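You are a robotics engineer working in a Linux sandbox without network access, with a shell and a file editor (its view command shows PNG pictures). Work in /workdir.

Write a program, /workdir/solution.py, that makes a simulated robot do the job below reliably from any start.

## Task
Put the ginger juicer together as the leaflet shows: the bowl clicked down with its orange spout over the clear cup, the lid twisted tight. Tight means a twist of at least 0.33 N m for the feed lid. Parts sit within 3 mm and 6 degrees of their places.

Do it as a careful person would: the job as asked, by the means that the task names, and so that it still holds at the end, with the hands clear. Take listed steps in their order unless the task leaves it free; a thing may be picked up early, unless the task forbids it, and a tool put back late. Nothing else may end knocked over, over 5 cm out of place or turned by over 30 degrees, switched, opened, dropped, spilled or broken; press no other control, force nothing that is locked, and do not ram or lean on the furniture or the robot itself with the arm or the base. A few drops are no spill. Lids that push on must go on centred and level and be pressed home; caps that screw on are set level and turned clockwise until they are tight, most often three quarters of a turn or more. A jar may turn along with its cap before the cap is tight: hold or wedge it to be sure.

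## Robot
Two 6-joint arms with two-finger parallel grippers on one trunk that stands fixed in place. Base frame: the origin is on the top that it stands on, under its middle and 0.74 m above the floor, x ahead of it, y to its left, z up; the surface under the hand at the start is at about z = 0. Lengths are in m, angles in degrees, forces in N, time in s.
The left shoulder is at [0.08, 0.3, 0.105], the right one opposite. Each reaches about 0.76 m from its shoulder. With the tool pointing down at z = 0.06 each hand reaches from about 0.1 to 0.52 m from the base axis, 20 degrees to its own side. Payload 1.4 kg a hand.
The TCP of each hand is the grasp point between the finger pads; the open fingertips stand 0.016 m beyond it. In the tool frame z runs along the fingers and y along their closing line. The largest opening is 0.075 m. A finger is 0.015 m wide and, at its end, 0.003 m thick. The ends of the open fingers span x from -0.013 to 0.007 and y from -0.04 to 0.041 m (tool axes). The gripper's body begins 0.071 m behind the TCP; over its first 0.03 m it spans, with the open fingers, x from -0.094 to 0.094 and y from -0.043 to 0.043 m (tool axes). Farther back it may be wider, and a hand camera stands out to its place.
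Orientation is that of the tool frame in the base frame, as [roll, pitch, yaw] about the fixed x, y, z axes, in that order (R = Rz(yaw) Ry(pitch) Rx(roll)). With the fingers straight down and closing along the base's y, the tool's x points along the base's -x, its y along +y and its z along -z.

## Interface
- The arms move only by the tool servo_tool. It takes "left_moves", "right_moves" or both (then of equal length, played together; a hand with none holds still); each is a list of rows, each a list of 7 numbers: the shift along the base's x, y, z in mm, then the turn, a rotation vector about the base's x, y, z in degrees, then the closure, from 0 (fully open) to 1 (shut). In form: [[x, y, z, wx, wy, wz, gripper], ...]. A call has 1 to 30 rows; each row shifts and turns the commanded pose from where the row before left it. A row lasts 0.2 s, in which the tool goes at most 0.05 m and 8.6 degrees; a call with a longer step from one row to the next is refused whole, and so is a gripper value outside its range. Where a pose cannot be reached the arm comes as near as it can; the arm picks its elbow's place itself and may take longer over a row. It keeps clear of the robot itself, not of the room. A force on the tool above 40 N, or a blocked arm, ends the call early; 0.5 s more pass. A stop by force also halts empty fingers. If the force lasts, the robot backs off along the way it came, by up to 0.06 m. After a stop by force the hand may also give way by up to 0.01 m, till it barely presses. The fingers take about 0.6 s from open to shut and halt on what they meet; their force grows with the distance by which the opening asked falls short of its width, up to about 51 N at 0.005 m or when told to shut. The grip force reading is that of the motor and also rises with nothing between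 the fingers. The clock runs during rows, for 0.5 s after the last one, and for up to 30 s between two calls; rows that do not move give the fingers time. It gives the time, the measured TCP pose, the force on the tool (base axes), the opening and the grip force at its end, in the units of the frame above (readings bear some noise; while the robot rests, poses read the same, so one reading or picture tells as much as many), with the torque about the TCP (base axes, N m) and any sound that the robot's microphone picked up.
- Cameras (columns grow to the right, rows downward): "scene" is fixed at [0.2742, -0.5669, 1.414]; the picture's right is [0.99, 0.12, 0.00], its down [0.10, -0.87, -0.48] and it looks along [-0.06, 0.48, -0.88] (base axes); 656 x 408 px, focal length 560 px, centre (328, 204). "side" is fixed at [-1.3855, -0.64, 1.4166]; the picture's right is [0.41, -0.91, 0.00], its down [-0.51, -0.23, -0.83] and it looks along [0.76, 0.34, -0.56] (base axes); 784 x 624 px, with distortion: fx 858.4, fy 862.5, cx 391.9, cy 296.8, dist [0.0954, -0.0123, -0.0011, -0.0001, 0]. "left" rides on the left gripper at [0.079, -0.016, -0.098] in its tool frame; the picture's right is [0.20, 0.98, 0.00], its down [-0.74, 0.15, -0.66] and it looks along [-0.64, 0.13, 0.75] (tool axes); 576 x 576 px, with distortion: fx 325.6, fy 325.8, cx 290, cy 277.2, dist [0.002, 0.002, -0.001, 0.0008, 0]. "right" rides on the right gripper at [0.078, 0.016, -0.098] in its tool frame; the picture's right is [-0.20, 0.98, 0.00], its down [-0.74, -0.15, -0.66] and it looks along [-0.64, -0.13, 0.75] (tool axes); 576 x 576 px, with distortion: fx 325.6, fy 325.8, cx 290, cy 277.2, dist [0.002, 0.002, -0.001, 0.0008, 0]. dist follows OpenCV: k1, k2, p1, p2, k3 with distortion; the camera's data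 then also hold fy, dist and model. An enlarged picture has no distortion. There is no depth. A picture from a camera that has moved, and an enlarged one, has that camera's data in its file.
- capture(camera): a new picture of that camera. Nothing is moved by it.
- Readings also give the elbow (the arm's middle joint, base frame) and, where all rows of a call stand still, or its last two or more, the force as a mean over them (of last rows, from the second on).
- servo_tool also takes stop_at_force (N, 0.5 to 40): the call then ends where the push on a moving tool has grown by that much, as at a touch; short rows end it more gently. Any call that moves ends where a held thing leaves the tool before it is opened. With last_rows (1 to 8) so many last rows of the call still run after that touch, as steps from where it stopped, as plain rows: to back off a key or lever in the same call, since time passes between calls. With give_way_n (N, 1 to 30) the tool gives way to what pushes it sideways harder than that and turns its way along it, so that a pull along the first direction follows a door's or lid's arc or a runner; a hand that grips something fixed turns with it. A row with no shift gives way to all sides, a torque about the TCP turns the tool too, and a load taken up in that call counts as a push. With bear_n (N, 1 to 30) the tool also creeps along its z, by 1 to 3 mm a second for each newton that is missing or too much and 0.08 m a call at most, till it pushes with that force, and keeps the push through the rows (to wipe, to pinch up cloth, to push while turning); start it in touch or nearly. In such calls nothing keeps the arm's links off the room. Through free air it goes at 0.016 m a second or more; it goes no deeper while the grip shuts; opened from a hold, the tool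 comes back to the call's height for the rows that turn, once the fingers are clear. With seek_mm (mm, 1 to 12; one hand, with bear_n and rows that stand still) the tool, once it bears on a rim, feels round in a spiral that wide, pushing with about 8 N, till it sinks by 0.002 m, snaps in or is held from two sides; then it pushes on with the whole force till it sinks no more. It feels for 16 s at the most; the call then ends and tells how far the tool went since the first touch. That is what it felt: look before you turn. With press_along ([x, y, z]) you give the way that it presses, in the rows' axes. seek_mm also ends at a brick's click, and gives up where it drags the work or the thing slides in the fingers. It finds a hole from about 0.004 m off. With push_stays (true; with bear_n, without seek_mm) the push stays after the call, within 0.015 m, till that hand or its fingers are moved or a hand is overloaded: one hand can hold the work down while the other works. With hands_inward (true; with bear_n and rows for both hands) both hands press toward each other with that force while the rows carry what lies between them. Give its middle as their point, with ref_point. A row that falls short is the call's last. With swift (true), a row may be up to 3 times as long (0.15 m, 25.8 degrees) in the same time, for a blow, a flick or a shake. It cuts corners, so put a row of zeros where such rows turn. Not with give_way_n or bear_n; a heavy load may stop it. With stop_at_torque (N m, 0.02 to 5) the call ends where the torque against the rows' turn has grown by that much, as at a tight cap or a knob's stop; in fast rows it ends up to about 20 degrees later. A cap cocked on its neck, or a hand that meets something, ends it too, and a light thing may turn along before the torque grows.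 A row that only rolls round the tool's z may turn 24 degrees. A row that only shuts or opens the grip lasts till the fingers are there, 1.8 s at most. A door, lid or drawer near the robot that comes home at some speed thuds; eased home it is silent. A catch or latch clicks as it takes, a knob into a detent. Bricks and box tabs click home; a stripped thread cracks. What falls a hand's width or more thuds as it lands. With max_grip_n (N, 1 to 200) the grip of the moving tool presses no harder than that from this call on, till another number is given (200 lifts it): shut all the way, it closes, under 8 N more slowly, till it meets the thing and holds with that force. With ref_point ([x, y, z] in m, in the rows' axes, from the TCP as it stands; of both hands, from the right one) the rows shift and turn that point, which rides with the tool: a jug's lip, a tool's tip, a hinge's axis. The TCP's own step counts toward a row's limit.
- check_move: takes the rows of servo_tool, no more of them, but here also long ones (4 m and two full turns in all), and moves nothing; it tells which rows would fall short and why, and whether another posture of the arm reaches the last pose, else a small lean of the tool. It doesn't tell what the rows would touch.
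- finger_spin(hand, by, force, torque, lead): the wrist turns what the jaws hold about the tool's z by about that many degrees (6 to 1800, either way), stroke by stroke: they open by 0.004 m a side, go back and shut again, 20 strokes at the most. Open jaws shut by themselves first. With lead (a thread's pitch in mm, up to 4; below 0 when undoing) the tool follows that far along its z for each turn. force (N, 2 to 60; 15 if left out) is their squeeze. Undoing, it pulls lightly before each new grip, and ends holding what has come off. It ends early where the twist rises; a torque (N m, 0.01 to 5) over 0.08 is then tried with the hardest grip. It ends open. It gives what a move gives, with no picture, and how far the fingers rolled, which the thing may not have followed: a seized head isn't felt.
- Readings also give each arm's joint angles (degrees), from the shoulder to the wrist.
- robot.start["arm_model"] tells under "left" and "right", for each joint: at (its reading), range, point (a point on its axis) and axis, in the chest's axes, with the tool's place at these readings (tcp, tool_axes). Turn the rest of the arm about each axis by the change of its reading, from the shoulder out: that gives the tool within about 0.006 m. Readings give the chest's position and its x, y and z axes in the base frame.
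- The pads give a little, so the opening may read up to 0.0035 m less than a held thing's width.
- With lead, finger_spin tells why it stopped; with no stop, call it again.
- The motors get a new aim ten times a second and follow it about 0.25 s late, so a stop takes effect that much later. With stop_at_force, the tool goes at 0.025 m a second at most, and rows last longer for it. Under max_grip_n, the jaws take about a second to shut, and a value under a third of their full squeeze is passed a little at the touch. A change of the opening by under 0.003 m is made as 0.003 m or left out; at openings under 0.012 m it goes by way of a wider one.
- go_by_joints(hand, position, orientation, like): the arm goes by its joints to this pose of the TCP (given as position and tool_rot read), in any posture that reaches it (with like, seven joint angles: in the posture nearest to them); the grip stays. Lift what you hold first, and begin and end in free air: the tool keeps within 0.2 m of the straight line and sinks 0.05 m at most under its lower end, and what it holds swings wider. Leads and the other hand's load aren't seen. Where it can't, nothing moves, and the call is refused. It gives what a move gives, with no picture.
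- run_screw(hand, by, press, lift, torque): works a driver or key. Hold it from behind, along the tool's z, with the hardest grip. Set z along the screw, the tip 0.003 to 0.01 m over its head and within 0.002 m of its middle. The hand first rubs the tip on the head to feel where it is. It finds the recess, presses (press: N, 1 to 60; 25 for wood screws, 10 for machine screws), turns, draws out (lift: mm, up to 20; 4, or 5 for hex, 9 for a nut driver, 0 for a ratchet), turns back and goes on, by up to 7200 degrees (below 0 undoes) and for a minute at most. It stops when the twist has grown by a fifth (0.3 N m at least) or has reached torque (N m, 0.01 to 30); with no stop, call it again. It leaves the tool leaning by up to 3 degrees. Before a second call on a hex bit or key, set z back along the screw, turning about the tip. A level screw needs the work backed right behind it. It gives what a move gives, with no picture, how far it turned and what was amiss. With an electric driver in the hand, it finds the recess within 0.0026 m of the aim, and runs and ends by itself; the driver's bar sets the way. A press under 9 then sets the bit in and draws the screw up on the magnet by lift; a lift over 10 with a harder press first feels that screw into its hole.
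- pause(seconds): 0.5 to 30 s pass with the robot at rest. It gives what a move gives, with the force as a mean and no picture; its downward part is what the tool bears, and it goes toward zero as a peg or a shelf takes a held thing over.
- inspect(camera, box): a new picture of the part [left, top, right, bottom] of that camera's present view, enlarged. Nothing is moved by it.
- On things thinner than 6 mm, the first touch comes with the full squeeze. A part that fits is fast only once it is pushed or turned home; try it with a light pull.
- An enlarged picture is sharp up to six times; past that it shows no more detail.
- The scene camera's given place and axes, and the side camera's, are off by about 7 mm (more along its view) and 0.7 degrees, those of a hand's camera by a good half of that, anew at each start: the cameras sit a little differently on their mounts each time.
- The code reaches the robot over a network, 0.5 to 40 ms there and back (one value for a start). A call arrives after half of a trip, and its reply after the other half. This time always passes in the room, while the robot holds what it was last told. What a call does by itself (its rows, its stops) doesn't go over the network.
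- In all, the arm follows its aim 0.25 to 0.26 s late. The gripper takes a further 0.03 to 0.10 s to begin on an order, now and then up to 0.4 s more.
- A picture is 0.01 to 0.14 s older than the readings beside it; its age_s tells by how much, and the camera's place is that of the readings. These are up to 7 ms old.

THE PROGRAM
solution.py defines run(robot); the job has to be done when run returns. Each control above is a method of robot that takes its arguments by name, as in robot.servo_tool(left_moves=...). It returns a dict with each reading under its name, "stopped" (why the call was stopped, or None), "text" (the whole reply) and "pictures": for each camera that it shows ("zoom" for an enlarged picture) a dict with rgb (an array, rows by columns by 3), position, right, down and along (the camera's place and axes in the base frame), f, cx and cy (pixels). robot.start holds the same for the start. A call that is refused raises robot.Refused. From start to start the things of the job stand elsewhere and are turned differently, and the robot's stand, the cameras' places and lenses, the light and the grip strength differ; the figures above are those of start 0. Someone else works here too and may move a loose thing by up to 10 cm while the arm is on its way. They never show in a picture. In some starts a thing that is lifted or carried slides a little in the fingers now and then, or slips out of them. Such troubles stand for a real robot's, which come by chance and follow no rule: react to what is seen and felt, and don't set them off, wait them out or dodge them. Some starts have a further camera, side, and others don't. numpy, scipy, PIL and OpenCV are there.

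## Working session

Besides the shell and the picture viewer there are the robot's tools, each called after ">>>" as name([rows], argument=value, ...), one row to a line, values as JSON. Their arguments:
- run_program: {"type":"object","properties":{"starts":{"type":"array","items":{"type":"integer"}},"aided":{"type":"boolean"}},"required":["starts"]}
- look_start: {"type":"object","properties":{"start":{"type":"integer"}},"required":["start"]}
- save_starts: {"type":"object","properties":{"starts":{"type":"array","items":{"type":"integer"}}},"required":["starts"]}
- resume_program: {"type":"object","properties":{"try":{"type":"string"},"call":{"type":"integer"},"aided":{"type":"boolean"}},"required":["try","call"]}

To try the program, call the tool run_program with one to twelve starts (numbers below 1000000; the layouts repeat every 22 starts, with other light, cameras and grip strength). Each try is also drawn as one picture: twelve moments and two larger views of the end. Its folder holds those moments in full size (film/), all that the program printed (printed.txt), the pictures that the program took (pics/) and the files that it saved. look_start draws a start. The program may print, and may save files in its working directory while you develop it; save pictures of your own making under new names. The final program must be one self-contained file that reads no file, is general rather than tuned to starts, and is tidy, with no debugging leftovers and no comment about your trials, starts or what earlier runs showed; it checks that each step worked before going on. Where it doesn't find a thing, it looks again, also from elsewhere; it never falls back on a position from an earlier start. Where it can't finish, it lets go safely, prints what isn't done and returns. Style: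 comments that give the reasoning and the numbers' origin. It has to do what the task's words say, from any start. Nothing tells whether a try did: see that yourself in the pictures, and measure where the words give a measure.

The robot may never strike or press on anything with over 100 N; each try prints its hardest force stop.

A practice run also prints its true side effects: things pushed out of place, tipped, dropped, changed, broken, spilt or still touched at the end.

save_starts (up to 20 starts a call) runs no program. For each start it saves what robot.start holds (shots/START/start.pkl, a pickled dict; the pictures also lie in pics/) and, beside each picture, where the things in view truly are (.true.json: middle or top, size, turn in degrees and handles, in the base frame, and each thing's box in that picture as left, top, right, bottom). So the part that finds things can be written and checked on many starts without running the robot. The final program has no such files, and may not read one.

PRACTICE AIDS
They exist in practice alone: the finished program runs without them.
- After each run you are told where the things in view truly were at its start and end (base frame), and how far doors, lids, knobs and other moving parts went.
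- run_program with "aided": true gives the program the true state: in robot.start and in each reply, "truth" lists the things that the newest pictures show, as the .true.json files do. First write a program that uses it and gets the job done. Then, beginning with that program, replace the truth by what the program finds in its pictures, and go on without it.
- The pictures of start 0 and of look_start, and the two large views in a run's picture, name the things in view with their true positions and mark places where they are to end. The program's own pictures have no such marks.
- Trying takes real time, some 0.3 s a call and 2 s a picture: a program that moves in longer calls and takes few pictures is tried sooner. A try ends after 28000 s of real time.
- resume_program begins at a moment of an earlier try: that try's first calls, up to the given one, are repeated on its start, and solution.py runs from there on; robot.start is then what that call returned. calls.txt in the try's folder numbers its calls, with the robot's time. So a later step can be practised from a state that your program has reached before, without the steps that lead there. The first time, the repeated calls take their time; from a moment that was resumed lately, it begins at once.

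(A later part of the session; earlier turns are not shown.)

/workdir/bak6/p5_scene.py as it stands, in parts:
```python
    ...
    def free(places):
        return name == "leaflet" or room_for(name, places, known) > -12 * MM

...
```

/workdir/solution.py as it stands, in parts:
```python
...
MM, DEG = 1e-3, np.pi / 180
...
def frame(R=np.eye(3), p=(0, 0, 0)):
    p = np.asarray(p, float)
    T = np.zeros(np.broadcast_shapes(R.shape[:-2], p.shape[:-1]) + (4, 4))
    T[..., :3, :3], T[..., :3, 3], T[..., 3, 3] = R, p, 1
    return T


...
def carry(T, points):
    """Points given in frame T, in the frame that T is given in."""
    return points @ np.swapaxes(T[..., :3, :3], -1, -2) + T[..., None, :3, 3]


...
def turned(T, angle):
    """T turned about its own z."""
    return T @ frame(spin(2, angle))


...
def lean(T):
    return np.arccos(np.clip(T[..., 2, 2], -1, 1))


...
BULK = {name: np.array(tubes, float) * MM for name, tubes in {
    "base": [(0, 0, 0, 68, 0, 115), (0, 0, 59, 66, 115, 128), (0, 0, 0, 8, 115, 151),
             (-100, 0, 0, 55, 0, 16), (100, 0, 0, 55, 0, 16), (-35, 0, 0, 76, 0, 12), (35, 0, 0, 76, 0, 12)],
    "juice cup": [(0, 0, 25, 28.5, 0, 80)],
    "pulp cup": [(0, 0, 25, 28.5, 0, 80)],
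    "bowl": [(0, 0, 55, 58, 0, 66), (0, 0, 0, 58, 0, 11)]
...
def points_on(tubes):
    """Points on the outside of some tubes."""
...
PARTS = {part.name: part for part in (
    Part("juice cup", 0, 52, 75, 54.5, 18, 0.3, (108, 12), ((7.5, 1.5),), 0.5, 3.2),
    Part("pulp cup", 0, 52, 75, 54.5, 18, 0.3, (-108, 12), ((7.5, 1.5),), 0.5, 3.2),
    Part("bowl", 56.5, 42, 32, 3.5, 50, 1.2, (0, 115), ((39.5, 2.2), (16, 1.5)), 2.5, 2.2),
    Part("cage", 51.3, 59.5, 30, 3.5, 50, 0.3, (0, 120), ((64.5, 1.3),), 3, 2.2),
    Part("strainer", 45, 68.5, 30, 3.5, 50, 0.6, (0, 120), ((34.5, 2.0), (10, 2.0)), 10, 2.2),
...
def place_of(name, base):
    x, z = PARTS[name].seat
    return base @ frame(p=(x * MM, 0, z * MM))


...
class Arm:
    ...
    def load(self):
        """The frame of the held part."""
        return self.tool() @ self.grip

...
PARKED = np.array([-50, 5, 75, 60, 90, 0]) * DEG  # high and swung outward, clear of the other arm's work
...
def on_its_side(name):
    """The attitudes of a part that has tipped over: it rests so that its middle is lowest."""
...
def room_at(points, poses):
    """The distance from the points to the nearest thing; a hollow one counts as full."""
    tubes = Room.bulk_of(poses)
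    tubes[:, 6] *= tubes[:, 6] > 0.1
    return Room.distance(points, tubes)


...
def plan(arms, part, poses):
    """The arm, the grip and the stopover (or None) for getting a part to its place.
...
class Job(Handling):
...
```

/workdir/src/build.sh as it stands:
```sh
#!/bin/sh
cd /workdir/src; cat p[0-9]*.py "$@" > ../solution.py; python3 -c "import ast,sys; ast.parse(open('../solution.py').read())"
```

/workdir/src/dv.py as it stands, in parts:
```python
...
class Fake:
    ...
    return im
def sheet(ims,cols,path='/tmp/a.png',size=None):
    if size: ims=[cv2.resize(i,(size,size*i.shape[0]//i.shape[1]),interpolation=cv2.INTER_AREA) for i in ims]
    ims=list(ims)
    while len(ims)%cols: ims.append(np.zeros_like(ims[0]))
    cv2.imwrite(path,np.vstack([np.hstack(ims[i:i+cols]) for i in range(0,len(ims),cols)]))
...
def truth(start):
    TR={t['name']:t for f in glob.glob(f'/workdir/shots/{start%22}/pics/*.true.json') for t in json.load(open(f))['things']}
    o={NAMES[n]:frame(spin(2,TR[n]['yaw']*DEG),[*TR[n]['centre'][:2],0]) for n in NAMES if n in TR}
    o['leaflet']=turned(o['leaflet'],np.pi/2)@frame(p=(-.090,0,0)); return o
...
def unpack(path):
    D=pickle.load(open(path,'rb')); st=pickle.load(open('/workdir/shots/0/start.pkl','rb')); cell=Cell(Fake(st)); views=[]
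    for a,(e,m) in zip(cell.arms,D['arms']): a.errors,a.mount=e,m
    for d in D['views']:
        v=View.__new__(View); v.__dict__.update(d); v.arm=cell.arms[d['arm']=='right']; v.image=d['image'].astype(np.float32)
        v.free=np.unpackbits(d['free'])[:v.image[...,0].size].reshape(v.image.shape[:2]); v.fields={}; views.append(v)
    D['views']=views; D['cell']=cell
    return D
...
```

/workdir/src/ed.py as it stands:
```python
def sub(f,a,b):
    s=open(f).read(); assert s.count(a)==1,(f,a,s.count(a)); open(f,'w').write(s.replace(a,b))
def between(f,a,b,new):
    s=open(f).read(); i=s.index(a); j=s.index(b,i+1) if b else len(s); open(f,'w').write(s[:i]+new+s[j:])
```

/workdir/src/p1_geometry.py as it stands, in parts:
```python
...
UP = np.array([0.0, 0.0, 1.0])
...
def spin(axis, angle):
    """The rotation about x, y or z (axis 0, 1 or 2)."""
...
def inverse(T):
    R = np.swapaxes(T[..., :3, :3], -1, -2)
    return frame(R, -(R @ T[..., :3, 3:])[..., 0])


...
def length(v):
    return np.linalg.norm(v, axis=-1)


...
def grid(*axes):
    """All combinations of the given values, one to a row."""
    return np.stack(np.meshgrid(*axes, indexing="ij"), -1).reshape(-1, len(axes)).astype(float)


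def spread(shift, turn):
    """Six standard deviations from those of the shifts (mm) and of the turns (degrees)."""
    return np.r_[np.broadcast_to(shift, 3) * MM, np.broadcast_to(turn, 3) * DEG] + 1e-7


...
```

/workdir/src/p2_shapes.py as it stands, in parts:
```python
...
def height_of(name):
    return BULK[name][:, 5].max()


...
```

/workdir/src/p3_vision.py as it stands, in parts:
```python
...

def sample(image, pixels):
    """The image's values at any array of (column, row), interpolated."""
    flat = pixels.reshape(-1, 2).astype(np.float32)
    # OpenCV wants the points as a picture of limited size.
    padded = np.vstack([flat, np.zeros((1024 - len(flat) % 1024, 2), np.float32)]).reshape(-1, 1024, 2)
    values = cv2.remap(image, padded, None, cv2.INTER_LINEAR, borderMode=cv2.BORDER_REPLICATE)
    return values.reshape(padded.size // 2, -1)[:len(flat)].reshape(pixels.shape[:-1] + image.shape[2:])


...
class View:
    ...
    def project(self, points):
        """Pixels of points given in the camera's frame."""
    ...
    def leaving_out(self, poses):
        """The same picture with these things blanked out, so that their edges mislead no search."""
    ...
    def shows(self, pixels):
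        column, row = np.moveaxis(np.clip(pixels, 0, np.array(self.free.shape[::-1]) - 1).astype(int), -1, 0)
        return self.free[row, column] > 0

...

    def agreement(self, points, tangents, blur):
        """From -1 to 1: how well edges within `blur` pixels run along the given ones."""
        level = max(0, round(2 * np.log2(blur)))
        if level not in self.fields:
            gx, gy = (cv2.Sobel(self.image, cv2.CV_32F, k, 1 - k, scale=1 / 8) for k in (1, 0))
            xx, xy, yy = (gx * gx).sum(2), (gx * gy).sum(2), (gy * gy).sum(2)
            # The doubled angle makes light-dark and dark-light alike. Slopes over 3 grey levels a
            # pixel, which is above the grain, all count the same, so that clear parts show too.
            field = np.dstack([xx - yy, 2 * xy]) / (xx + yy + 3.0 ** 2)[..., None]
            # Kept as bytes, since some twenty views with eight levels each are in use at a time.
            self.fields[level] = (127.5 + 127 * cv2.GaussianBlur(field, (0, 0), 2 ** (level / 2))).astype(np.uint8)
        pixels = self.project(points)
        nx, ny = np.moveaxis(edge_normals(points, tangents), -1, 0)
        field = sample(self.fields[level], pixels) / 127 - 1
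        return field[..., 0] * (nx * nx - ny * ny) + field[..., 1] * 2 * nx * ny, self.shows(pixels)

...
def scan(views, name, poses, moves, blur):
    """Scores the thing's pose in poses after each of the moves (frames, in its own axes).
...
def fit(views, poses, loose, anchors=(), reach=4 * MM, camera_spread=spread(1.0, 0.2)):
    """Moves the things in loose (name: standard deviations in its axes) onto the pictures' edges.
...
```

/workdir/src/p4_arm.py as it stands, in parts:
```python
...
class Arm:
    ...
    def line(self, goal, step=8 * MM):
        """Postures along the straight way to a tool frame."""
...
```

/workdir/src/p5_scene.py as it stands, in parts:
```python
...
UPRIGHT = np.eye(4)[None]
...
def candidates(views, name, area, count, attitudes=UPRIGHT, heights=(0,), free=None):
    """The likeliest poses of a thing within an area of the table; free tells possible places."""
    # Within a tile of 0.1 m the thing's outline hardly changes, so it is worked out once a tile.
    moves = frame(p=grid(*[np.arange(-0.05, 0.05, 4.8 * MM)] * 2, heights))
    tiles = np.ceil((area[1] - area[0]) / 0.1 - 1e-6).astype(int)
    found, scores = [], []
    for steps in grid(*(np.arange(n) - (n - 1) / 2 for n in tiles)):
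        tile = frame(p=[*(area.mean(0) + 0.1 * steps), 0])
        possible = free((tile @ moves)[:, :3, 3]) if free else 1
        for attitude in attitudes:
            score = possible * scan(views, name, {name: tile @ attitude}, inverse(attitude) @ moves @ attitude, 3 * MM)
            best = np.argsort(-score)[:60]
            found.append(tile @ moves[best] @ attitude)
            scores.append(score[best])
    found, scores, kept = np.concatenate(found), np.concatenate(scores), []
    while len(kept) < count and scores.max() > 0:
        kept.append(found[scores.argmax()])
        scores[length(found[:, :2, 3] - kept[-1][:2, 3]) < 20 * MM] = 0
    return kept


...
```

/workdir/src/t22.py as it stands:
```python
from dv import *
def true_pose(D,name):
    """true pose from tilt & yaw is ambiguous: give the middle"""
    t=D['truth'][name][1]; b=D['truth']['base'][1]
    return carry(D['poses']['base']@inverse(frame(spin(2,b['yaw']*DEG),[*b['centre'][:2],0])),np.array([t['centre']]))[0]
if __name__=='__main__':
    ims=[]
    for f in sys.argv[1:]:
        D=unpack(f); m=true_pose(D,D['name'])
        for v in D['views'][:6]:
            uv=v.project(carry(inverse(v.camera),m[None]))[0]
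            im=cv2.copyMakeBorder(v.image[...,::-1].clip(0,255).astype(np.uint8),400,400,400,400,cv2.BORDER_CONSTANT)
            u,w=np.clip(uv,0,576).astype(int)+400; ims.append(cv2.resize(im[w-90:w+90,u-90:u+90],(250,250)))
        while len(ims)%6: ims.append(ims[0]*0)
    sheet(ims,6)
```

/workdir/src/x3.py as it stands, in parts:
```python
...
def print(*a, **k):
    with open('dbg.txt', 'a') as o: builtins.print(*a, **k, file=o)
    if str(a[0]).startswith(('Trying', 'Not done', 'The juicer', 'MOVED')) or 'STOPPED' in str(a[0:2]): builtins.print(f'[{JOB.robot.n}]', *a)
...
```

```bash
cd /workdir/src; cat dry.py; cat p1_geometry.py | sed -n 1,227p
```

```text
"""kinematic dry run of the whole job with the truth for eyes"""
from dv import *
import solution as S, builtins
st=pickle.load(open('../shots/0/start.pkl','rb'))
S.print=lambda *a,**k: LOG.append(' '.join(map(str,a))) if str(a[0]).startswith(('TROUBLE','Trying')) else None
def glide(self,postures,**k):
    self.q=np.array(postures[-1]); self.command=self.q.copy(); COUNT[0]+=1
    if k.get('push',0)>20: self.heard+='snap'
    self.moment=np.array([0,0,(COUNT[1]>20)*.8]); COUNT[1]+=k.get('push',0)==3
Arm.glide=glide; Arm.play=lambda s,c,*a,**k: glide(s,c) if len(c) else None
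def open_to(s,w): s.width=w; s.closure=1-w/FULL_WIDTH
def shut(s,f): s.width=PARTS[s.held].width*MM; s.closure=1
Arm.open_to=open_to; Arm.shut=shut
Job.settle=lambda s:None; Job.picture=lambda s,*a:None
class One(dict):
    def __missing__(s,k): return 1.0
S.fit=lambda views,poses,loose,*a,**k: Fit(poses,One(),One(),{})
S.scan=lambda v,n,p,m,b: np.ones(len(m))
Job.meet_hexagon=lambda s,arm,t:t
_po=Job.post_observer
def po(s,arm,part,target,tools):
    r=_po(s,arm,part,target,tools)
    if r is None: OUT.append('NO OBSERVER'); return r
    o=s.other(arm); mouth=raised(target,part.gates[0][0]*MM); way=(o.camera()-mouth)[:3,3]
    ring=BULK[part.name][:,3].max()*spin(2,TURNS[::3])[:,:,0]; pts=np.vstack([carry(mouth,ring+z*UP) for z in (-.04,0,.04)])
    own=unit((arm.camera()-target)[:2,3])
    OUT.append(f"{part.name[:4]} {arm.name[0]} d{length(way):.2f} e{np.arcsin(unit(way)[2])/DEG:.0f} a{np.arccos(unit(way[:2])@own)/DEG:.0f} s{s.in_sight(o,o.q[None],pts).mean():.1f}")
    return r
Job.post_observer=po
seed=int(sys.argv[1])
for s in map(int,sys.argv[2:]) if sys.argv[2:] else range(20):
    job=Job(Fake(st)); LOG=[]; OUT=[]; COUNT=[0,0]; t=time.time(); rng=np.random.default_rng(seed*100+s); job.rng=rng
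    for a in job.arms: a.q=PARKED.copy(); a.errors=rng.normal(size=18)*ERROR_SIZES*.7
    job.poses=truth(s); job.survey=lambda:True
    steps=list(job.steps())
    while steps and job.carry_out(*steps[0]): steps.pop(0)
    left=[t for t,_ in steps]
    builtins.print(s,'LEFT',left,f'{time.time()-t:.0f}s',' | '.join(OUT)); [builtins.print('    ',l) for l in LOG]; sys.stdout.flush()
"""Puts the ginger juicer together, in the order of its leaflet.

The arms' readings are off by degrees, and the parts fit with a play of 1 to 2 mm. So everything
is measured with the two hand cameras, by laying the parts' known outlines over the edges in the
pictures. The base serves as the gauge from which each arm's errors are learnt. While one hand
sets a part in, the other hand's camera watches from the side.

Lengths are in metres and angles in radians; tables of shapes are written in millimetres.
A frame is a 4 x 4 matrix. Most functions also take arrays of frames or postures.
"""
from contextlib import suppress
from copy import copy
from dataclasses import dataclass, replace
from functools import partial

import cv2
import numpy as np
from scipy.optimize import least_squares
from scipy.spatial.transform import Rotation

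MM, DEG = 1e-3, np.pi / 180
UP = np.array([0.0, 0.0, 1.0])


class Trouble(Exception):
    """A step did not work; the message says what was seen or felt."""


class NoWay(Trouble):
    """A move was not begun, since no way for it was found."""


# ---------------------------------------------------------------------------------------------
# Frames
# ---------------------------------------------------------------------------------------------

def spin(axis, angle):
    """The rotation about x, y or z (axis 0, 1 or 2)."""
    angle = np.asarray(angle, float)
    i, j = (axis + 1) % 3, (axis + 2) % 3
    R = np.zeros(angle.shape + (3, 3))
    R[..., axis, axis] = 1
    R[..., i, i] = R[..., j, j] = np.cos(angle)
    R[..., j, i], R[..., i, j] = np.sin(angle), -np.sin(angle)
    return R


def frame(R=np.eye(3), p=(0, 0, 0)):
    p = np.asarray(p, float)
    T = np.zeros(np.broadcast_shapes(R.shape[:-2], p.shape[:-1]) + (4, 4))
    T[..., :3, :3], T[..., :3, 3], T[..., 3, 3] = R, p, 1
    return T


def inverse(T):
    R = np.swapaxes(T[..., :3, :3], -1, -2)
    return frame(R, -(R @ T[..., :3, 3:])[..., 0])


def carry(T, points):
    """Points given in frame T, in the frame that T is given in."""
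    return points @ np.swapaxes(T[..., :3, :3], -1, -2) + T[..., None, :3, 3]


def twist(v):
    """The frame of a shift v[:3] and a rotation vector v[3:]."""
    return frame(Rotation.from_rotvec(v[..., 3:]).as_matrix(), v[..., :3])


def untwist(T):
    return np.concatenate([T[..., :3, 3], Rotation.from_matrix(T[..., :3, :3]).as_rotvec()], -1)


def raised(T, height):
    return frame(p=np.multiply.outer(height, UP)) @ T


def turned(T, angle):
    """T turned about its own z."""
    return T @ frame(spin(2, angle))


def heading(T):
    return np.arctan2(T[..., 1, 0], T[..., 0, 0])


def lean(T):
    return np.arccos(np.clip(T[..., 2, 2], -1, 1))


def standing(T):
    """T set upright on the table."""
    return frame(spin(2, heading(T)), T[..., :3, 3] * [1, 1, 0])


def on_table(T):
    """Whether a part at T stands upright on the table; the base's plate is 12 mm high."""
    return T[2, 3] < 6 * MM and lean(T) < 5 * DEG


def wrap(angle):
    return (angle + np.pi) % (2 * np.pi) - np.pi


def length(v):
    return np.linalg.norm(v, axis=-1)


def unit(v):
    return v / np.maximum(length(v), 1e-12)[..., None]


def squared_distances(a, b):
    """From each of the points a to each of the points b."""
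    return abs((a ** 2).sum(-1)[..., None] + (b ** 2).sum(-1)[..., None, :] - 2 * a @ np.swapaxes(b, -1, -2))


def grid(*axes):
    """All combinations of the given values, one to a row."""
    return np.stack(np.meshgrid(*axes, indexing="ij"), -1).reshape(-1, len(axes)).astype(float)


def spread(shift, turn):
    """Six standard deviations from those of the shifts (mm) and of the turns (degrees)."""
    return np.r_[np.broadcast_to(shift, 3) * MM, np.broadcast_to(turn, 3) * DEG] + 1e-7


# ---------------------------------------------------------------------------------------------
# The arm's build. Lengths and ranges are those of robot.start["arm_model"]; side is 1 for the
# left arm and -1 for its mirror image. A posture q holds the six joints that move.
# ---------------------------------------------------------------------------------------------

SHOULDER_OFFSET, UPPER_ARM, FOREARM, WRIST = 0.02, 0.264, np.array([0.245, 0, 0.060]), 0.074
TCP_FROM_WRIST = np.array([0.044, 0.0, 0.1663])
# The elbow (third) and the wrist's yaw (fifth) are kept from where the arm is singular.
JOINT_RANGE = np.array([[-148, -70, 22, -88, 20, -118], [173, 118, 175, 88, 160, 118]]) * DEG


def foot(side):
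    return np.array([0.06, 0.3 * side, 0.105])


def link_frames(side, q):
    """The frames of the upper arm, the forearm, the wrist and the tool."""
    q = np.moveaxis(q, -1, 0)
    upper = frame(spin(2, -side * q[0]), foot(side)) @ frame(spin(1, q[1]), (SHOULDER_OFFSET, 0, 0))
    fore = upper @ frame(spin(1, q[2] - np.pi / 2), (0, 0, UPPER_ARM))
    wrist = fore @ frame(spin(1, q[3]), FOREARM)
    roll = spin(2, side * (q[4] - np.pi / 2)) @ spin(0, -side * q[5]) @ spin(1, np.pi / 2)
    return upper, fore, wrist, wrist @ frame(roll, (WRIST, 0, 0)) @ frame(p=TCP_FROM_WRIST)


def posture_for(side, T):
    """The posture that puts the tool at T; NaN where it is out of reach."""
    R = T[..., :3, :3]
    x, y, z = np.moveaxis(T[..., :3, 3] - R @ TCP_FROM_WRIST - foot(side), -1, 0)
    azimuth = np.arctan2(y, x)
    # What is left of the rotation is pitch (joints 2 to 4), yaw (joint 5) and roll (joint 6).
    M = spin(2, -azimuth) @ R @ spin(1, -np.pi / 2)
    pitch = wrap(np.arctan2(-M[..., 2, 0], M[..., 0, 0]) - np.pi / 2) + np.pi / 2
    yaw = np.arcsin(np.clip(M[..., 1, 0], -1, 1))
    roll = np.arctan2(-M[..., 1, 2], M[..., 1, 1])
    out, up = np.hypot(x, y) - SHOULDER_OFFSET - WRIST * np.cos(pitch), z + WRIST * np.sin(pitch)
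    a, b, c = UPPER_ARM, length(FOREARM), np.hypot(out, up)
    with np.errstate(invalid="ignore"):
        shoulder = np.arctan2(out, up) - np.arccos((a * a + c * c - b * b) / (2 * a * c))
        elbow = np.pi - np.arccos((a * a + b * b - c * c) / (2 * a * b))
    elbow = elbow + np.arctan2(FOREARM[2], FOREARM[0])
    return np.stack([-side * azimuth, shoulder, elbow, pitch - shoulder - elbow + np.pi / 2,
                     np.pi / 2 + side * yaw, -side * roll], -1)


def joint_room(q):
    """How far the posture is from the nearest end of a joint's range, or from folding over the foot."""
    slope = q[..., 1] + q[..., 2] - np.pi / 2
    out = (SHOULDER_OFFSET + UPPER_ARM * np.sin(q[..., 1]) + FOREARM[0] * np.cos(slope)
           + FOREARM[2] * np.sin(slope) + WRIST * np.cos(slope + q[..., 3]))
    # With the wrist within 0.08 m of the first joint's axis, that joint is nearly singular.
    room = np.minimum(np.minimum(q - JOINT_RANGE[0], JOINT_RANGE[1] - q).min(-1), (out - 0.08) / UPPER_ARM)
    return np.nan_to_num(room, nan=-np.pi)


def tool_axes(azimuth, tilt):
    """Fingers down, swung by tilt toward the azimuth; they close level, the camera is on the low side."""
    return spin(2, azimuth) @ spin(1, np.pi - tilt)


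def camera_mount(side):
    """The hand camera's frame (right, down, along) in the tool frame, as the robot gives it."""
    along = unit(np.array([-0.643, 0.133 * side, 0.754]))
    down = unit(np.cross(along, [0.2026 * side, 0.979, 0]))
    return frame(np.c_[np.cross(down, along), down, along], (0.0785, -0.0164 * side, -0.0976))


# Cross sections of a finger, measured in pictures: z, least x, most x, thickness (tool frame).
FINGER = np.array([(15, -6, 8, 2.5), (-12.5, -26, 8, 6.4), (-34, -46, 8, 15.5),
                   (-48, -93, 8, 21.5), (-71, -93, 5, 25)]) * MM
FULL_WIDTH = 0.075


def finger_corners(width, levels=FINGER[:, 0]):
    """The corners of both fingers' cross sections at these z: (finger, level, corner, xyz)."""
    back, front, thick = (np.interp(-levels, -FINGER[:, 0], FINGER[:, k]) for k in (1, 2, 3))
    one = np.array([[x, width / 2 + y, levels] for x in (back, front) for y in (0 * thick, thick)])
    one = one.transpose(2, 0, 1)
    return np.array([one, one * [1, -1, 1]])


def ball_chain(start, end, radius, count):
    return np.c_[np.linspace(start, end, count), np.full(count, radius)] * MM


def hand_balls(side, width):
    """Balls (x, y, z, radius) that stand for the gripper and its camera, in the tool frame."""
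    corners = finger_corners(width, np.array([15, 8, 0, -12, -24, -36, -48, -66]) * MM)
    points = np.vstack([corners.reshape(-1, 3), (corners[:, 4:, 1] + corners[:, 4:, 3]).reshape(-1, 3) / 2])
    body = np.c_[grid([-80, -44, -8], [-34, 0, 34], [-76]), np.full(9, 17)] * MM
    camera = ball_chain((30, -8 * side, -95), (84, -17 * side, -103), 0, 3)
    camera[:, 3] = np.array([12, 12, 27]) * MM
    return np.vstack([np.c_[points, np.zeros(len(points))], body, camera,
                      ball_chain((-44, 0, -110), (-44, 0, -170), 36, 3)])


# Balls for the upper arm, the forearm and the wrist, in their frames.
LINK_BALLS = (ball_chain((0, 0, 0), (0, 0, 264), 45, 6),
              ball_chain((45, 0, 55), (245, 0, 60), 42, 5),
              ball_chain((37, 0, 0), (74, 0, 0), 42, 2))
```

```bash
cd /workdir/src; ./build.sh; cat > t26.py <<'E'
from dv import *
import solution as S
st=pickle.load(open('../shots/0/start.pkl','rb'))
job=Job(Fake(st))
for a in job.arms: a.q=PARKED.copy()
rng=np.random.default_rng(1); N=int(sys.argv[1])
for name in sys.argv[2:] or PARTS:
    res=[]; t=time.time()
    while len(res)<N:
        poses=truth(rng.integers(20)); start=poses.pop(name)
        for n in PARTS:
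            if n==name: break
            poses[n]=place_of(n,poses['base'])
        u=rng.random(); p=(1-u)*start[:3,3]+u*place_of(name,poses['base'])[:3,3]+rng.normal(size=3)*.06; p[2]=0
        T=frame(p=p)@turned(on_its_side(name)[rng.integers(24)],rng.uniform(0,6.3))
        if room_at(carry(T,points_on(BULK[name])),poses).min()<2*MM or p[0]>.5: continue
        poses[name]=T
        try: arm,grip,stop=plan(job.arms,PARTS[name],poses); res.append('d' if stop is None else 's')
        except NoWay: res.append('-')
    print(name,''.join(res),f'{1-res.count("-")/N:.2f} {time.time()-t:.0f}s lean {lean(T)/DEG:.0f}'); sys.stdout.flush()
E
python3 t26.py 24
```

```text
juice cup --s------------d-------- 0.08 165s lean 88
pulp cup ------d----d--s--ss---d- 0.25 137s lean 88
bowl ----s---sdsd-------s--ss 0.33 69s lean 90
cage dddd-dddddddddd-dd--dddd 0.83 140s lean 90
Still running in the background as job /tmp/bash_jobs.1000/2ea7cf06d078 (pid 2283).
```

```bash
cat /tmp/bash_jobs.1000/2ea7cf06d078/stdout; cd /workdir/src; cat > /tmp/e.py <<'E'
from ed import *
sub('p3_vision.py','''    def agreement(self, points, tangents, blur):''','''    def off_colour(self, points):
        """From 0 to 1: how unlike the bare mat's hue the picture is at the points; and which of them it shows."""
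        pixels = self.project(carry(inverse(self.camera), np.vstack([points, MAT])))
        colours, shown = sample(self.image, pixels) + 1, self.shows(pixels)
        hues, count = colours / colours.sum(1, keepdims=True), len(points)
        if shown[count:].sum() < 30:
            return np.zeros((2, count))
        # Shade and grain change the hue by about 0.01, the clear cup by 0.025.
        change = length(hues[:count] - np.median(hues[count:][shown[count:]], axis=0))
        return np.array([np.minimum(change / 0.025, 1) ** 2, np.ones(count)]) * shown[:count]

    def agreement(self, points, tangents, blur):''')
sub('p3_vision.py','''def sample(image, pixels):''','''MAT = grid(np.arange(0.1, 0.5, 0.02), np.arange(-0.4, 0.5, 0.02), [0])  # points all over the table's mat


def sample(image, pixels):''')
sub('p5_scene.py','''        possible = free((tile @ moves)[:, :3, 3]) if free else 1
        for attitude in attitudes:
            score = possible * scan(views, name, {name: tile @ attitude}, inverse(attitude) @ moves @ attitude, 3 * MM)
            best = np.argsort(-score)[:60]
            found.append(tile @ moves[best] @ attitude)
            scores.append(score[best])
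''','''        shifts = moves[free((tile @ moves)[:, :3, 3])] if free else moves
        for attitude in attitudes if len(shifts) else ():
            score = scan(views, name, {name: tile @ attitude}, inverse(attitude) @ shifts @ attitude, 3 * MM)
            best = np.argsort(-score)[:60]
            found.append(tile @ shifts[best] @ attitude)
            scores.append(score[best])
''')
sub('p5_scene.py','found, scores = [], []','found, scores = [UPRIGHT], [[0.0]]')
E
PYTHONPATH=. python3 /tmp/e.py; ./build.sh; cat > t27.py <<'E'
from t22 import *
for f in sys.argv[1:]:
    D=unpack(f); name=D['name']; m=true_pose(D,name); mid=np.array([[0,0,height_of(name)/2]]); views=D['views'][-9:]; known=D['poses']; t=time.time()
    shape="round of the bowl" if name=='bowl' else name
    bare=[v.leaving_out(known) for v in views]
    def off(places):
        u,s=np.sum([v.off_colour(places+25*MM*UP) for v in bare],0); return u/(s+.5)
    def may(places): return (room_at(places+35*MM*UP,known)>10*MM)&(off(places)>.3)&(places[:,0]<known['leaflet'][0,3]-.02)
    att=np.vstack([on_its_side(name),[frame(spin(0,np.pi),height_of(name)*UP)]])
    print(f[8:],name,len(views),'true',m,'tilt',D['truth'][name][1]['tilt'],'off',off(m[None]*[1,1,0]),'in area',((D['area'][0]<m[:2])&(m[:2]<D['area'][1])).all())
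    for c in candidates(bare,shape,D['area'],6,att,free=may):
        o=''
        for vs in (bare,views):
          for g in (c, frame(p=carry(c,mid)[0])@frame(spin(2,np.pi))@frame(p=-carry(c,mid)[0])@c):
            r=fit(vs,{**known,shape:g},{shape:spread(10,(8,8,0))},camera_spread=spread(1.5,.3))
            o+=' | %.2f/%.1f off %3.0f l%3.0f'%(r.support[shape],r.seen[shape],length(carry(r.poses[shape],mid)[0]-m)/MM,lean(r.poses[shape])/DEG)
        print('   off %3.0f score %.3f fg %.2f'%(length(carry(c,mid)[0]-m)/MM,scan(bare,shape,{shape:c},np.eye(4)[None],3*MM)[0],off(carry(c,mid)*[1,1,0])[0]),o)
    print('   ',round(time.time()-t),'s'); sys.stdout.flush()
E
R=../runs/039_start; python3 t27.py ${R}82/find_0108.pkl ${R}85/find_0281.pkl ${R}85/find_0295.pkl ${R}88/find_0387.pkl ${R}88/find_0403.pkl ${R}89/find_0106.pkl ${R}89/find_0120.pkl ${R}89/find_0149.pkl ${R}90/find_0206.pkl
```

```text
juice cup --s------------d-------- 0.08 165s lean 88
pulp cup ------d----d--s--ss---d- 0.25 137s lean 88
bowl ----s---sdsd-------s--ss 0.33 69s lean 90
cage dddd-dddddddddd-dd--dddd 0.83 140s lean 90
strainer d-ddd--dddd-dddddddddddd 0.83 114s lean 75
039_start82/find_0108.pkl juice cup 3 true [ 0.259 -0.205  0.033] tilt 98 off [0.857] in area True
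   off 237 score 0.168 fg 0.43  | 0.26/2.1 off 231 l 93 | 0.22/2.0 off 231 l 87 | 0.27/2.4 off 231 l 93 | 0.20/2.3 off 233 l 89
   off 237 score 0.161 fg 0.43  | 0.22/2.0 off 231 l 87 | 0.26/2.1 off 231 l 93 | 0.20/2.3 off 233 l 89 | 0.27/2.4 off 231 l 93
   off  27 score 0.155 fg 0.77  | 0.17/2.0 off  28 l 90 | 0.17/1.9 off  29 l 86 | 0.20/2.2 off  28 l 90 | 0.18/2.1 off  28 l 88
   off  27 score 0.155 fg 0.80  | 0.20/1.9 off  26 l 85 | 0.20/2.0 off  26 l 93 | 0.21/2.1 off  27 l 86 | 0.19/2.2 off  27 l 90
   off   8 score 0.150 fg 0.86  | 0.30/1.1 off   6 l 88 | 0.43/1.2 off   5 l 98 | 0.28/2.4 off   5 l 87 | 0.23/2.5 off  12 l 94
   off 227 score 0.155 fg 0.34  | 0.18/1.9 off 224 l 89 | 0.18/1.9 off 229 l 88 | 0.15/2.6 off 228 l 89 | 0.14/2.6 off 230 l 89
    3 s
039_start85/find_0281.pkl bowl 3 true [0.396 0.112 0.058] tilt 91 off [0.667] in area False
   off  10 score 0.172 fg 0.67  | 0.52/1.2 off   2 l 90 | 0.22/1.4 off   9 l 89 | 0.40/1.7 off   4 l 90 | 0.18/1.7 off  11 l 90
   off 121 score 0.136 fg 0.67  | 0.20/2.4 off 123 l 92 | 0.11/2.4 off 125 l 91 | 0.19/3.0 off 124 l 92 | 0.10/3.0 off 121 l 91
   off 105 score 0.112 fg 0.67  | 0.17/2.6 off 105 l 93 | 0.11/2.6 off 106 l 89 | 0.16/2.9 off 105 l 93 | 0.10/2.9 off 107 l 89
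   off  82 score 0.097 fg 0.50  | 0.15/1.8 off  80 l177 | 0.14/1.8 off  80 l178 | 0.10/2.8 off  79 l175 | 0.11/2.7 off  80 l177
   off  18 score 0.101 fg 0.67  | 0.15/1.4 off  17 l 92 | 0.17/1.3 off  16 l 93 | 0.12/1.7 off  19 l 91 | 0.15/1.7 off  17 l 93
   off 241 score 0.074 fg 0.67  | 0.04/1.0 off 238 l 88 | 0.04/0.9 off 240 l 91 | 0.07/1.3 off 238 l 88 | 0.08/1.1 off 242 l 89
    4 s
039_start85/find_0295.pkl bowl 7 true [0.396 0.112 0.058] tilt 91 off [0.475] in area False
   off  10 score 0.176 fg 0.52  | 0.46/2.2 off   2 l 91 | 0.31/2.2 off   1 l 89 | 0.40/2.8 off   2 l 91 | 0.28/2.8 off   2 l 89
   off  33 score 0.159 fg 0.67  | 0.13/3.2 off  38 l179 | 0.13/3.3 off  37 l179 | 0.10/4.1 off  37 l180 | 0.11/4.1 off  35 l180
   off 122 score 0.135 fg 0.89  | 0.11/3.8 off 125 l169 | 0.11/3.8 off 125 l169 | 0.13/5.4 off 127 l173 | 0.14/5.4 off 126 l173
   off 272 score 0.140 fg 0.34  | 0.14/4.1 off 274 l 89 | 0.07/4.1 off 271 l 91 | 0.12/5.4 off 272 l 89 | 0.07/5.3 off 271 l 91
   off  82 score 0.102 fg 0.63  | 0.08/2.8 off  80 l180 | 0.08/2.8 off  78 l178 | 0.13/4.8 off  79 l179 | 0.14/4.8 off  80 l179
   off 105 score 0.094 fg 0.67  | 0.11/4.4 off 105 l 90 | 0.09/4.6 off 106 l 88 | 0.10/5.5 off 104 l 92 | 0.07/6.0 off 108 l 90
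    10 s
039_start88/find_0387.pkl strainer 9 true [ 0.18 -0.18  0.04] tilt 180 off [0.857] in area True
   off   4 score 0.409 fg 0.86  | 0.60/2.4 off   3 l179 | 0.60/2.4 off   3 l179 | 0.60/2.4 off   3 l179 | 0.60/2.4 off   3 l179
   off 208 score 0.215 fg 0.80  | 0.12/2.0 off 206 l 78 | 0.09/2.0 off 222 l 80 | 0.12/2.0 off 206 l 78 | 0.09/2.0 off 222 l 80
   off 222 score 0.213 fg 0.80  | 0.10/2.0 off 220 l 79 | 0.06/2.2 off 229 l 80 | 0.10/2.0 off 220 l 79 | 0.06/2.2 off 229 l 80
   off  18 score 0.198 fg 0.71  | 0.17/2.3 off  18 l 74 | 0.10/2.3 off  16 l 78 | 0.17/2.3 off  18 l 74 | 0.10/2.3 off  16 l 78
   off 560 score 0.189 fg 0.67  | 0.31/0.7 off 558 l 75 | 0.04/0.7 off 560 l 75 | 0.31/0.7 off 558 l 75 | 0.04/0.7 off 560 l 75
   off 306 score 0.189 fg 0.86  | 0.11/2.9 off 315 l 80 | 0.06/2.7 off 312 l 76 | 0.11/2.9 off 315 l 80 | 0.06/2.7 off 312 l 76
    20 s
039_start88/find_0403.pkl strainer 9 true [ 0.18 -0.18  0.04] tilt 180 off [0.857] in area True
   off   4 score 0.451 fg 0.89  | 0.60/3.0 off   3 l179 | 0.60/3.0 off   3 l179 | 0.60/3.0 off   3 l179 | 0.60/3.0 off   3 l179
   off 233 score 0.260 fg 0.86  | 0.18/3.0 off 234 l178 | 0.18/3.0 off 234 l178 | 0.18/3.0 off 234 l178 | 0.18/3.0 off 234 l178
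   off 397 score 0.238 fg 0.31  | 0.21/2.0 off 403 l 78 | 0.03/2.2 off 392 l 75 | 0.18/3.0 off 397 l 78 | 0.06/3.0 off 391 l 76
   off 254 score 0.235 fg 0.86  | 0.14/3.0 off 254 l174 | 0.14/3.0 off 253 l174 | 0.14/3.0 off 254 l174 | 0.14/3.0 off 253 l174
   off 367 score 0.229 fg 0.32  | 0.18/1.1 off 369 l 75 | 0.01/1.4 off 371 l 75 | 0.11/3.0 off 370 l 68 | 0.03/3.0 off 370 l 76
   off  18 score 0.162 fg 0.69  | 0.15/2.9 off  18 l 74 | 0.09/2.8 off  16 l 78 | 0.15/2.9 off  18 l 74 | 0.09/2.8 off  16 l 78
    20 s
039_start89/find_0106.pkl juice cup 3 true [0.189 0.064 0.027] tilt 88 off [0.857] in area True
   off 212 score 0.165 fg 0.80  | 0.27/1.7 off 216 l 89 | 0.35/1.8 off 217 l 93 | 0.27/1.7 off 216 l 89 | 0.35/1.8 off 217 l 93
   off 216 score 0.162 fg 0.80  | 0.35/1.8 off 217 l 93 | 0.28/1.7 off 216 l 89 | 0.35/1.8 off 217 l 93 | 0.28/1.7 off 216 l 89
   off   1 score 0.176 fg 0.86  | 0.38/3.0 off   3 l 88 | 0.30/3.0 off   3 l 93 | 0.38/3.0 off   3 l 88 | 0.30/3.0 off   3 l 93
   off   1 score 0.158 fg 0.86  | 0.30/3.0 off   3 l 93 | 0.38/3.0 off   3 l 88 | 0.30/3.0 off   3 l 93 | 0.38/3.0 off   3 l 88
   off  25 score 0.139 fg 0.51  | 0.13/2.2 off  26 l 88 | 0.12/2.3 off  26 l 91 | 0.11/3.0 off  24 l 89 | 0.11/3.0 off  24 l 92
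   off 142 score 0.136 fg 0.69  | 0.08/2.2 off 141 l 87 | 0.12/2.2 off 141 l 93 | 0.07/2.2 off 141 l 87 | 0.11/2.2 off 141 l 93
    2 s
039_start89/find_0120.pkl juice cup 7 true [0.189 0.064 0.027] tilt 88 off [0.923] in area True
   off   1 score 0.220 fg 0.92  | 0.43/5.7 off   2 l 88 | 0.30/5.8 off   2 l 93 | 0.43/5.9 off   2 l 88 | 0.29/5.9 off   2 l 93
   off  79 score 0.206 fg 0.31  | 0.16/3.6 off  83 l177 | 0.15/3.7 off  83 l177 | 0.13/4.6 off  82 l176 | 0.14/4.6 off  82 l177
   off   1 score 0.185 fg 0.92  | 0.30/5.8 off   2 l 93 | 0.43/5.7 off   2 l 88 | 0.29/5.9 off   2 l 93 | 0.43/5.9 off   2 l 88
   off 212 score 0.140 fg 0.89  | 0.22/3.3 off 215 l 89 | 0.28/3.4 off 217 l 92 | 0.22/3.3 off 215 l 89 | 0.28/3.4 off 217 l 92
   off 216 score 0.134 fg 0.89  | 0.28/3.4 off 217 l 92 | 0.22/3.3 off 215 l 89 | 0.28/3.4 off 217 l 92 | 0.22/3.3 off 215 l 89
   off  30 score 0.140 fg 0.57  | 0.11/4.5 off  30 l 88 | 0.13/4.6 off  32 l 88 | 0.11/5.9 off  30 l 88 | 0.12/5.9 off  30 l 89
    5 s
039_start89/find_0149.pkl juice cup 9 true [0.189 0.064 0.027] tilt 88 off [0.] in area True
   off 662 score 0.196 fg 0.89  | 0.20/4.0 off 660 l 86 | 0.21/3.9 off 664 l 90 | 0.20/4.0 off 660 l 86 | 0.21/3.9 off 664 l 90
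   off 175 score 0.191 fg 0.67  | 0.25/0.9 off 175 l178 | 0.24/0.9 off 175 l178 | 0.19/1.3 off 176 l178 | 0.18/1.3 off 176 l177
   off 327 score 0.200 fg 0.46  | 0.42/1.4 off 327 l 88 | 0.30/1.4 off 327 l 90 | 0.41/1.5 off 327 l 88 | 0.29/1.5 off 326 l 90
   off 327 score 0.193 fg 0.46  | 0.30/1.4 off 327 l 90 | 0.42/1.4 off 327 l 88 | 0.29/1.5 off 326 l 90 | 0.41/1.5 off 327 l 88
   off 395 score 0.181 fg 0.34  | 0.36/1.5 off 395 l 90 | 0.21/1.5 off 392 l 87 | 0.33/1.6 off 395 l 90 | 0.22/1.7 off 392 l 86
   off 400 score 0.180 fg 0.33  | 0.23/1.5 off 394 l 86 | 0.37/1.5 off 400 l 90 | 0.23/1.7 off 393 l 85 | 0.34/1.7 off 400 l 90
    13 s
039_start90/find_0206.pkl pulp cup 3 true [0.43  0.234 0.03 ] tilt 83 off [0.8] in area True
   off   4 score 0.286 fg 0.80  | 0.38/1.4 off   3 l 97 | 0.47/1.3 off   3 l 85 | 0.45/1.9 off   3 l 99 | 0.44/1.9 off   3 l 85
   off   4 score 0.341 fg 0.80  | 0.47/1.3 off   3 l 85 | 0.38/1.4 off   3 l 97 | 0.44/1.9 off   3 l 85 | 0.45/1.9 off   3 l 99
   off  14 score 0.227 fg 0.80  | 0.26/1.7 off   8 l 86 | 0.21/1.5 off   7 l 91 | 0.25/1.9 off   8 l 86 | 0.20/1.9 off   6 l 88
   off  10 score 0.213 fg 0.80  | 0.38/1.4 off   4 l 94 | 0.50/1.3 off   3 l 85 | 0.30/1.9 off   5 l 94 | 0.39/1.9 off   3 l 85
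   off  19 score 0.204 fg 0.80  | 0.10/1.3 off  19 l 92 | 0.16/0.9 off  24 l 83 | 0.10/2.0 off  20 l 88 | 0.14/2.0 off  23 l 92
   off  14 score 0.163 fg 0.80  | 0.18/1.4 off   9 l 86 | 0.14/1.5 off   7 l 93 | 0.16/1.8 off   9 l 86 | 0.15/1.9 off   6 l 94
    2 s
```

View /workdir/start0/pics/000_scene.png

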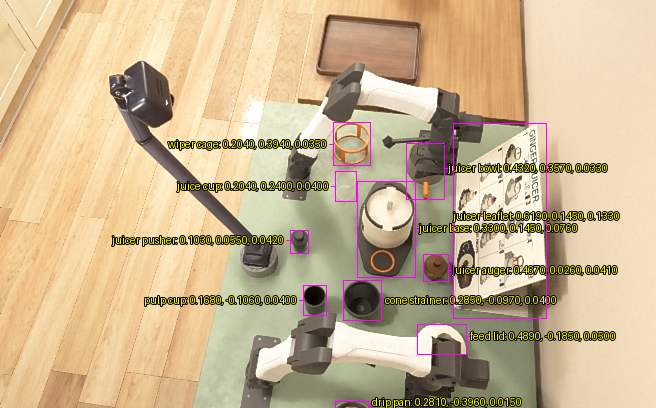

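```bash
cd /workdir/src; cat /tmp/bash_jobs.1000/2ea7cf06d078/stdout; cat > t28.py <<'E'
from t22 import *
# top view of the mean picture at z=0 over several surveys
acc=0; cnt=0; xs=np.arange(.62,-.12,-.002); ys=np.arange(.6,-.6,-.002); P=grid(xs,ys,[0.005]); out=[]
for f in sys.argv[1:]:
    D=unpack(f)
    for v in D['views']:
        v=v.leaving_out(D['poses']); L=carry(inverse(v.camera),P); px=v.project(L); s=v.shows(px)&(L[:,2]>.05)
        out.append(np.where(s[:,None],sample(v.image,px),np.nan).astype(np.float16))
im=np.nan_to_num(np.nanmedian(np.array(out),0)).reshape(len(xs),-1,3)[...,::-1].astype(np.uint8)
im=cv2.resize(im,None,fx=2,fy=2)
for x in np.arange(-.1,.6,.1): cv2.line(im,(0,int((.62-x)*1000)),(1200,int((.62-x)*1000)),(0,0,255),1); cv2.putText(im,f'{x:.1f}',(0,int((.62-x)*1000)),0,.5,(0,0,255))
for y in np.arange(-.5,.6,.1): cv2.line(im,(int((.6-y)*1000),0),(int((.6-y)*1000),740),(0,0,255),1); cv2.putText(im,f'{y:.1f}',(int((.6-y)*1000),15),0,.5,(0,0,255))
cv2.imwrite('/tmp/a.png',im)
E
python3 t28.py ../runs/039_start89/find_0164.pkl ../runs/039_start88/find_0403.pkl 2>/dev/null
```

```text
juice cup --s------------d-------- 0.08 165s lean 88
pulp cup ------d----d--s--ss---d- 0.25 137s lean 88
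bowl ----s---sdsd-------s--ss 0.33 69s lean 90
cage dddd-dddddddddd-dd--dddd 0.83 140s lean 90
strainer d-ddd--dddd-dddddddddddd 0.83 114s lean 75
```

View /tmp/a.png

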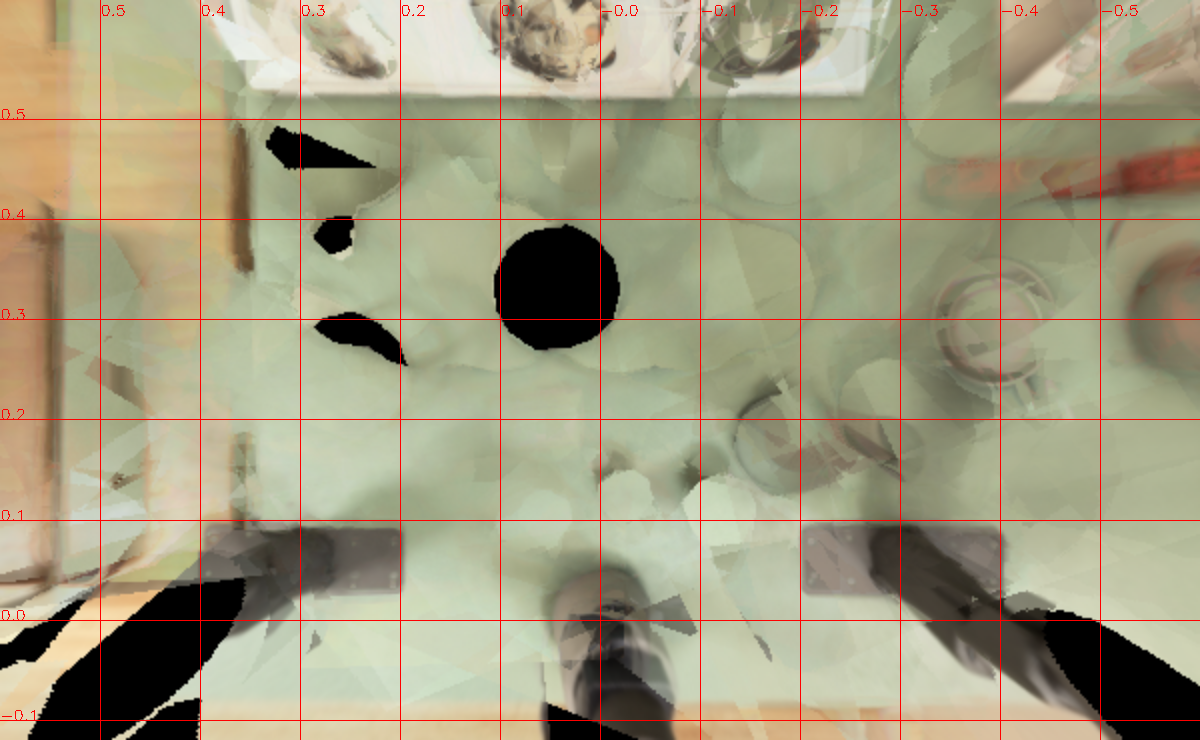

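```bash
sleep 120; cat /tmp/bash_jobs.1000/2ea7cf06d078/stdout
```

```text
juice cup --s------------d-------- 0.08 165s lean 88
pulp cup ------d----d--s--ss---d- 0.25 137s lean 88
bowl ----s---sdsd-------s--ss 0.33 69s lean 90
cage dddd-dddddddddd-dd--dddd 0.83 140s lean 90
strainer d-ddd--dddd-dddddddddddd 0.83 114s lean 75
auger s---d-d-s--d----d-d----d 0.33 152s lean 82
lid dd--d-dddd----dd-d--dddd 0.58 95s lean 95
```

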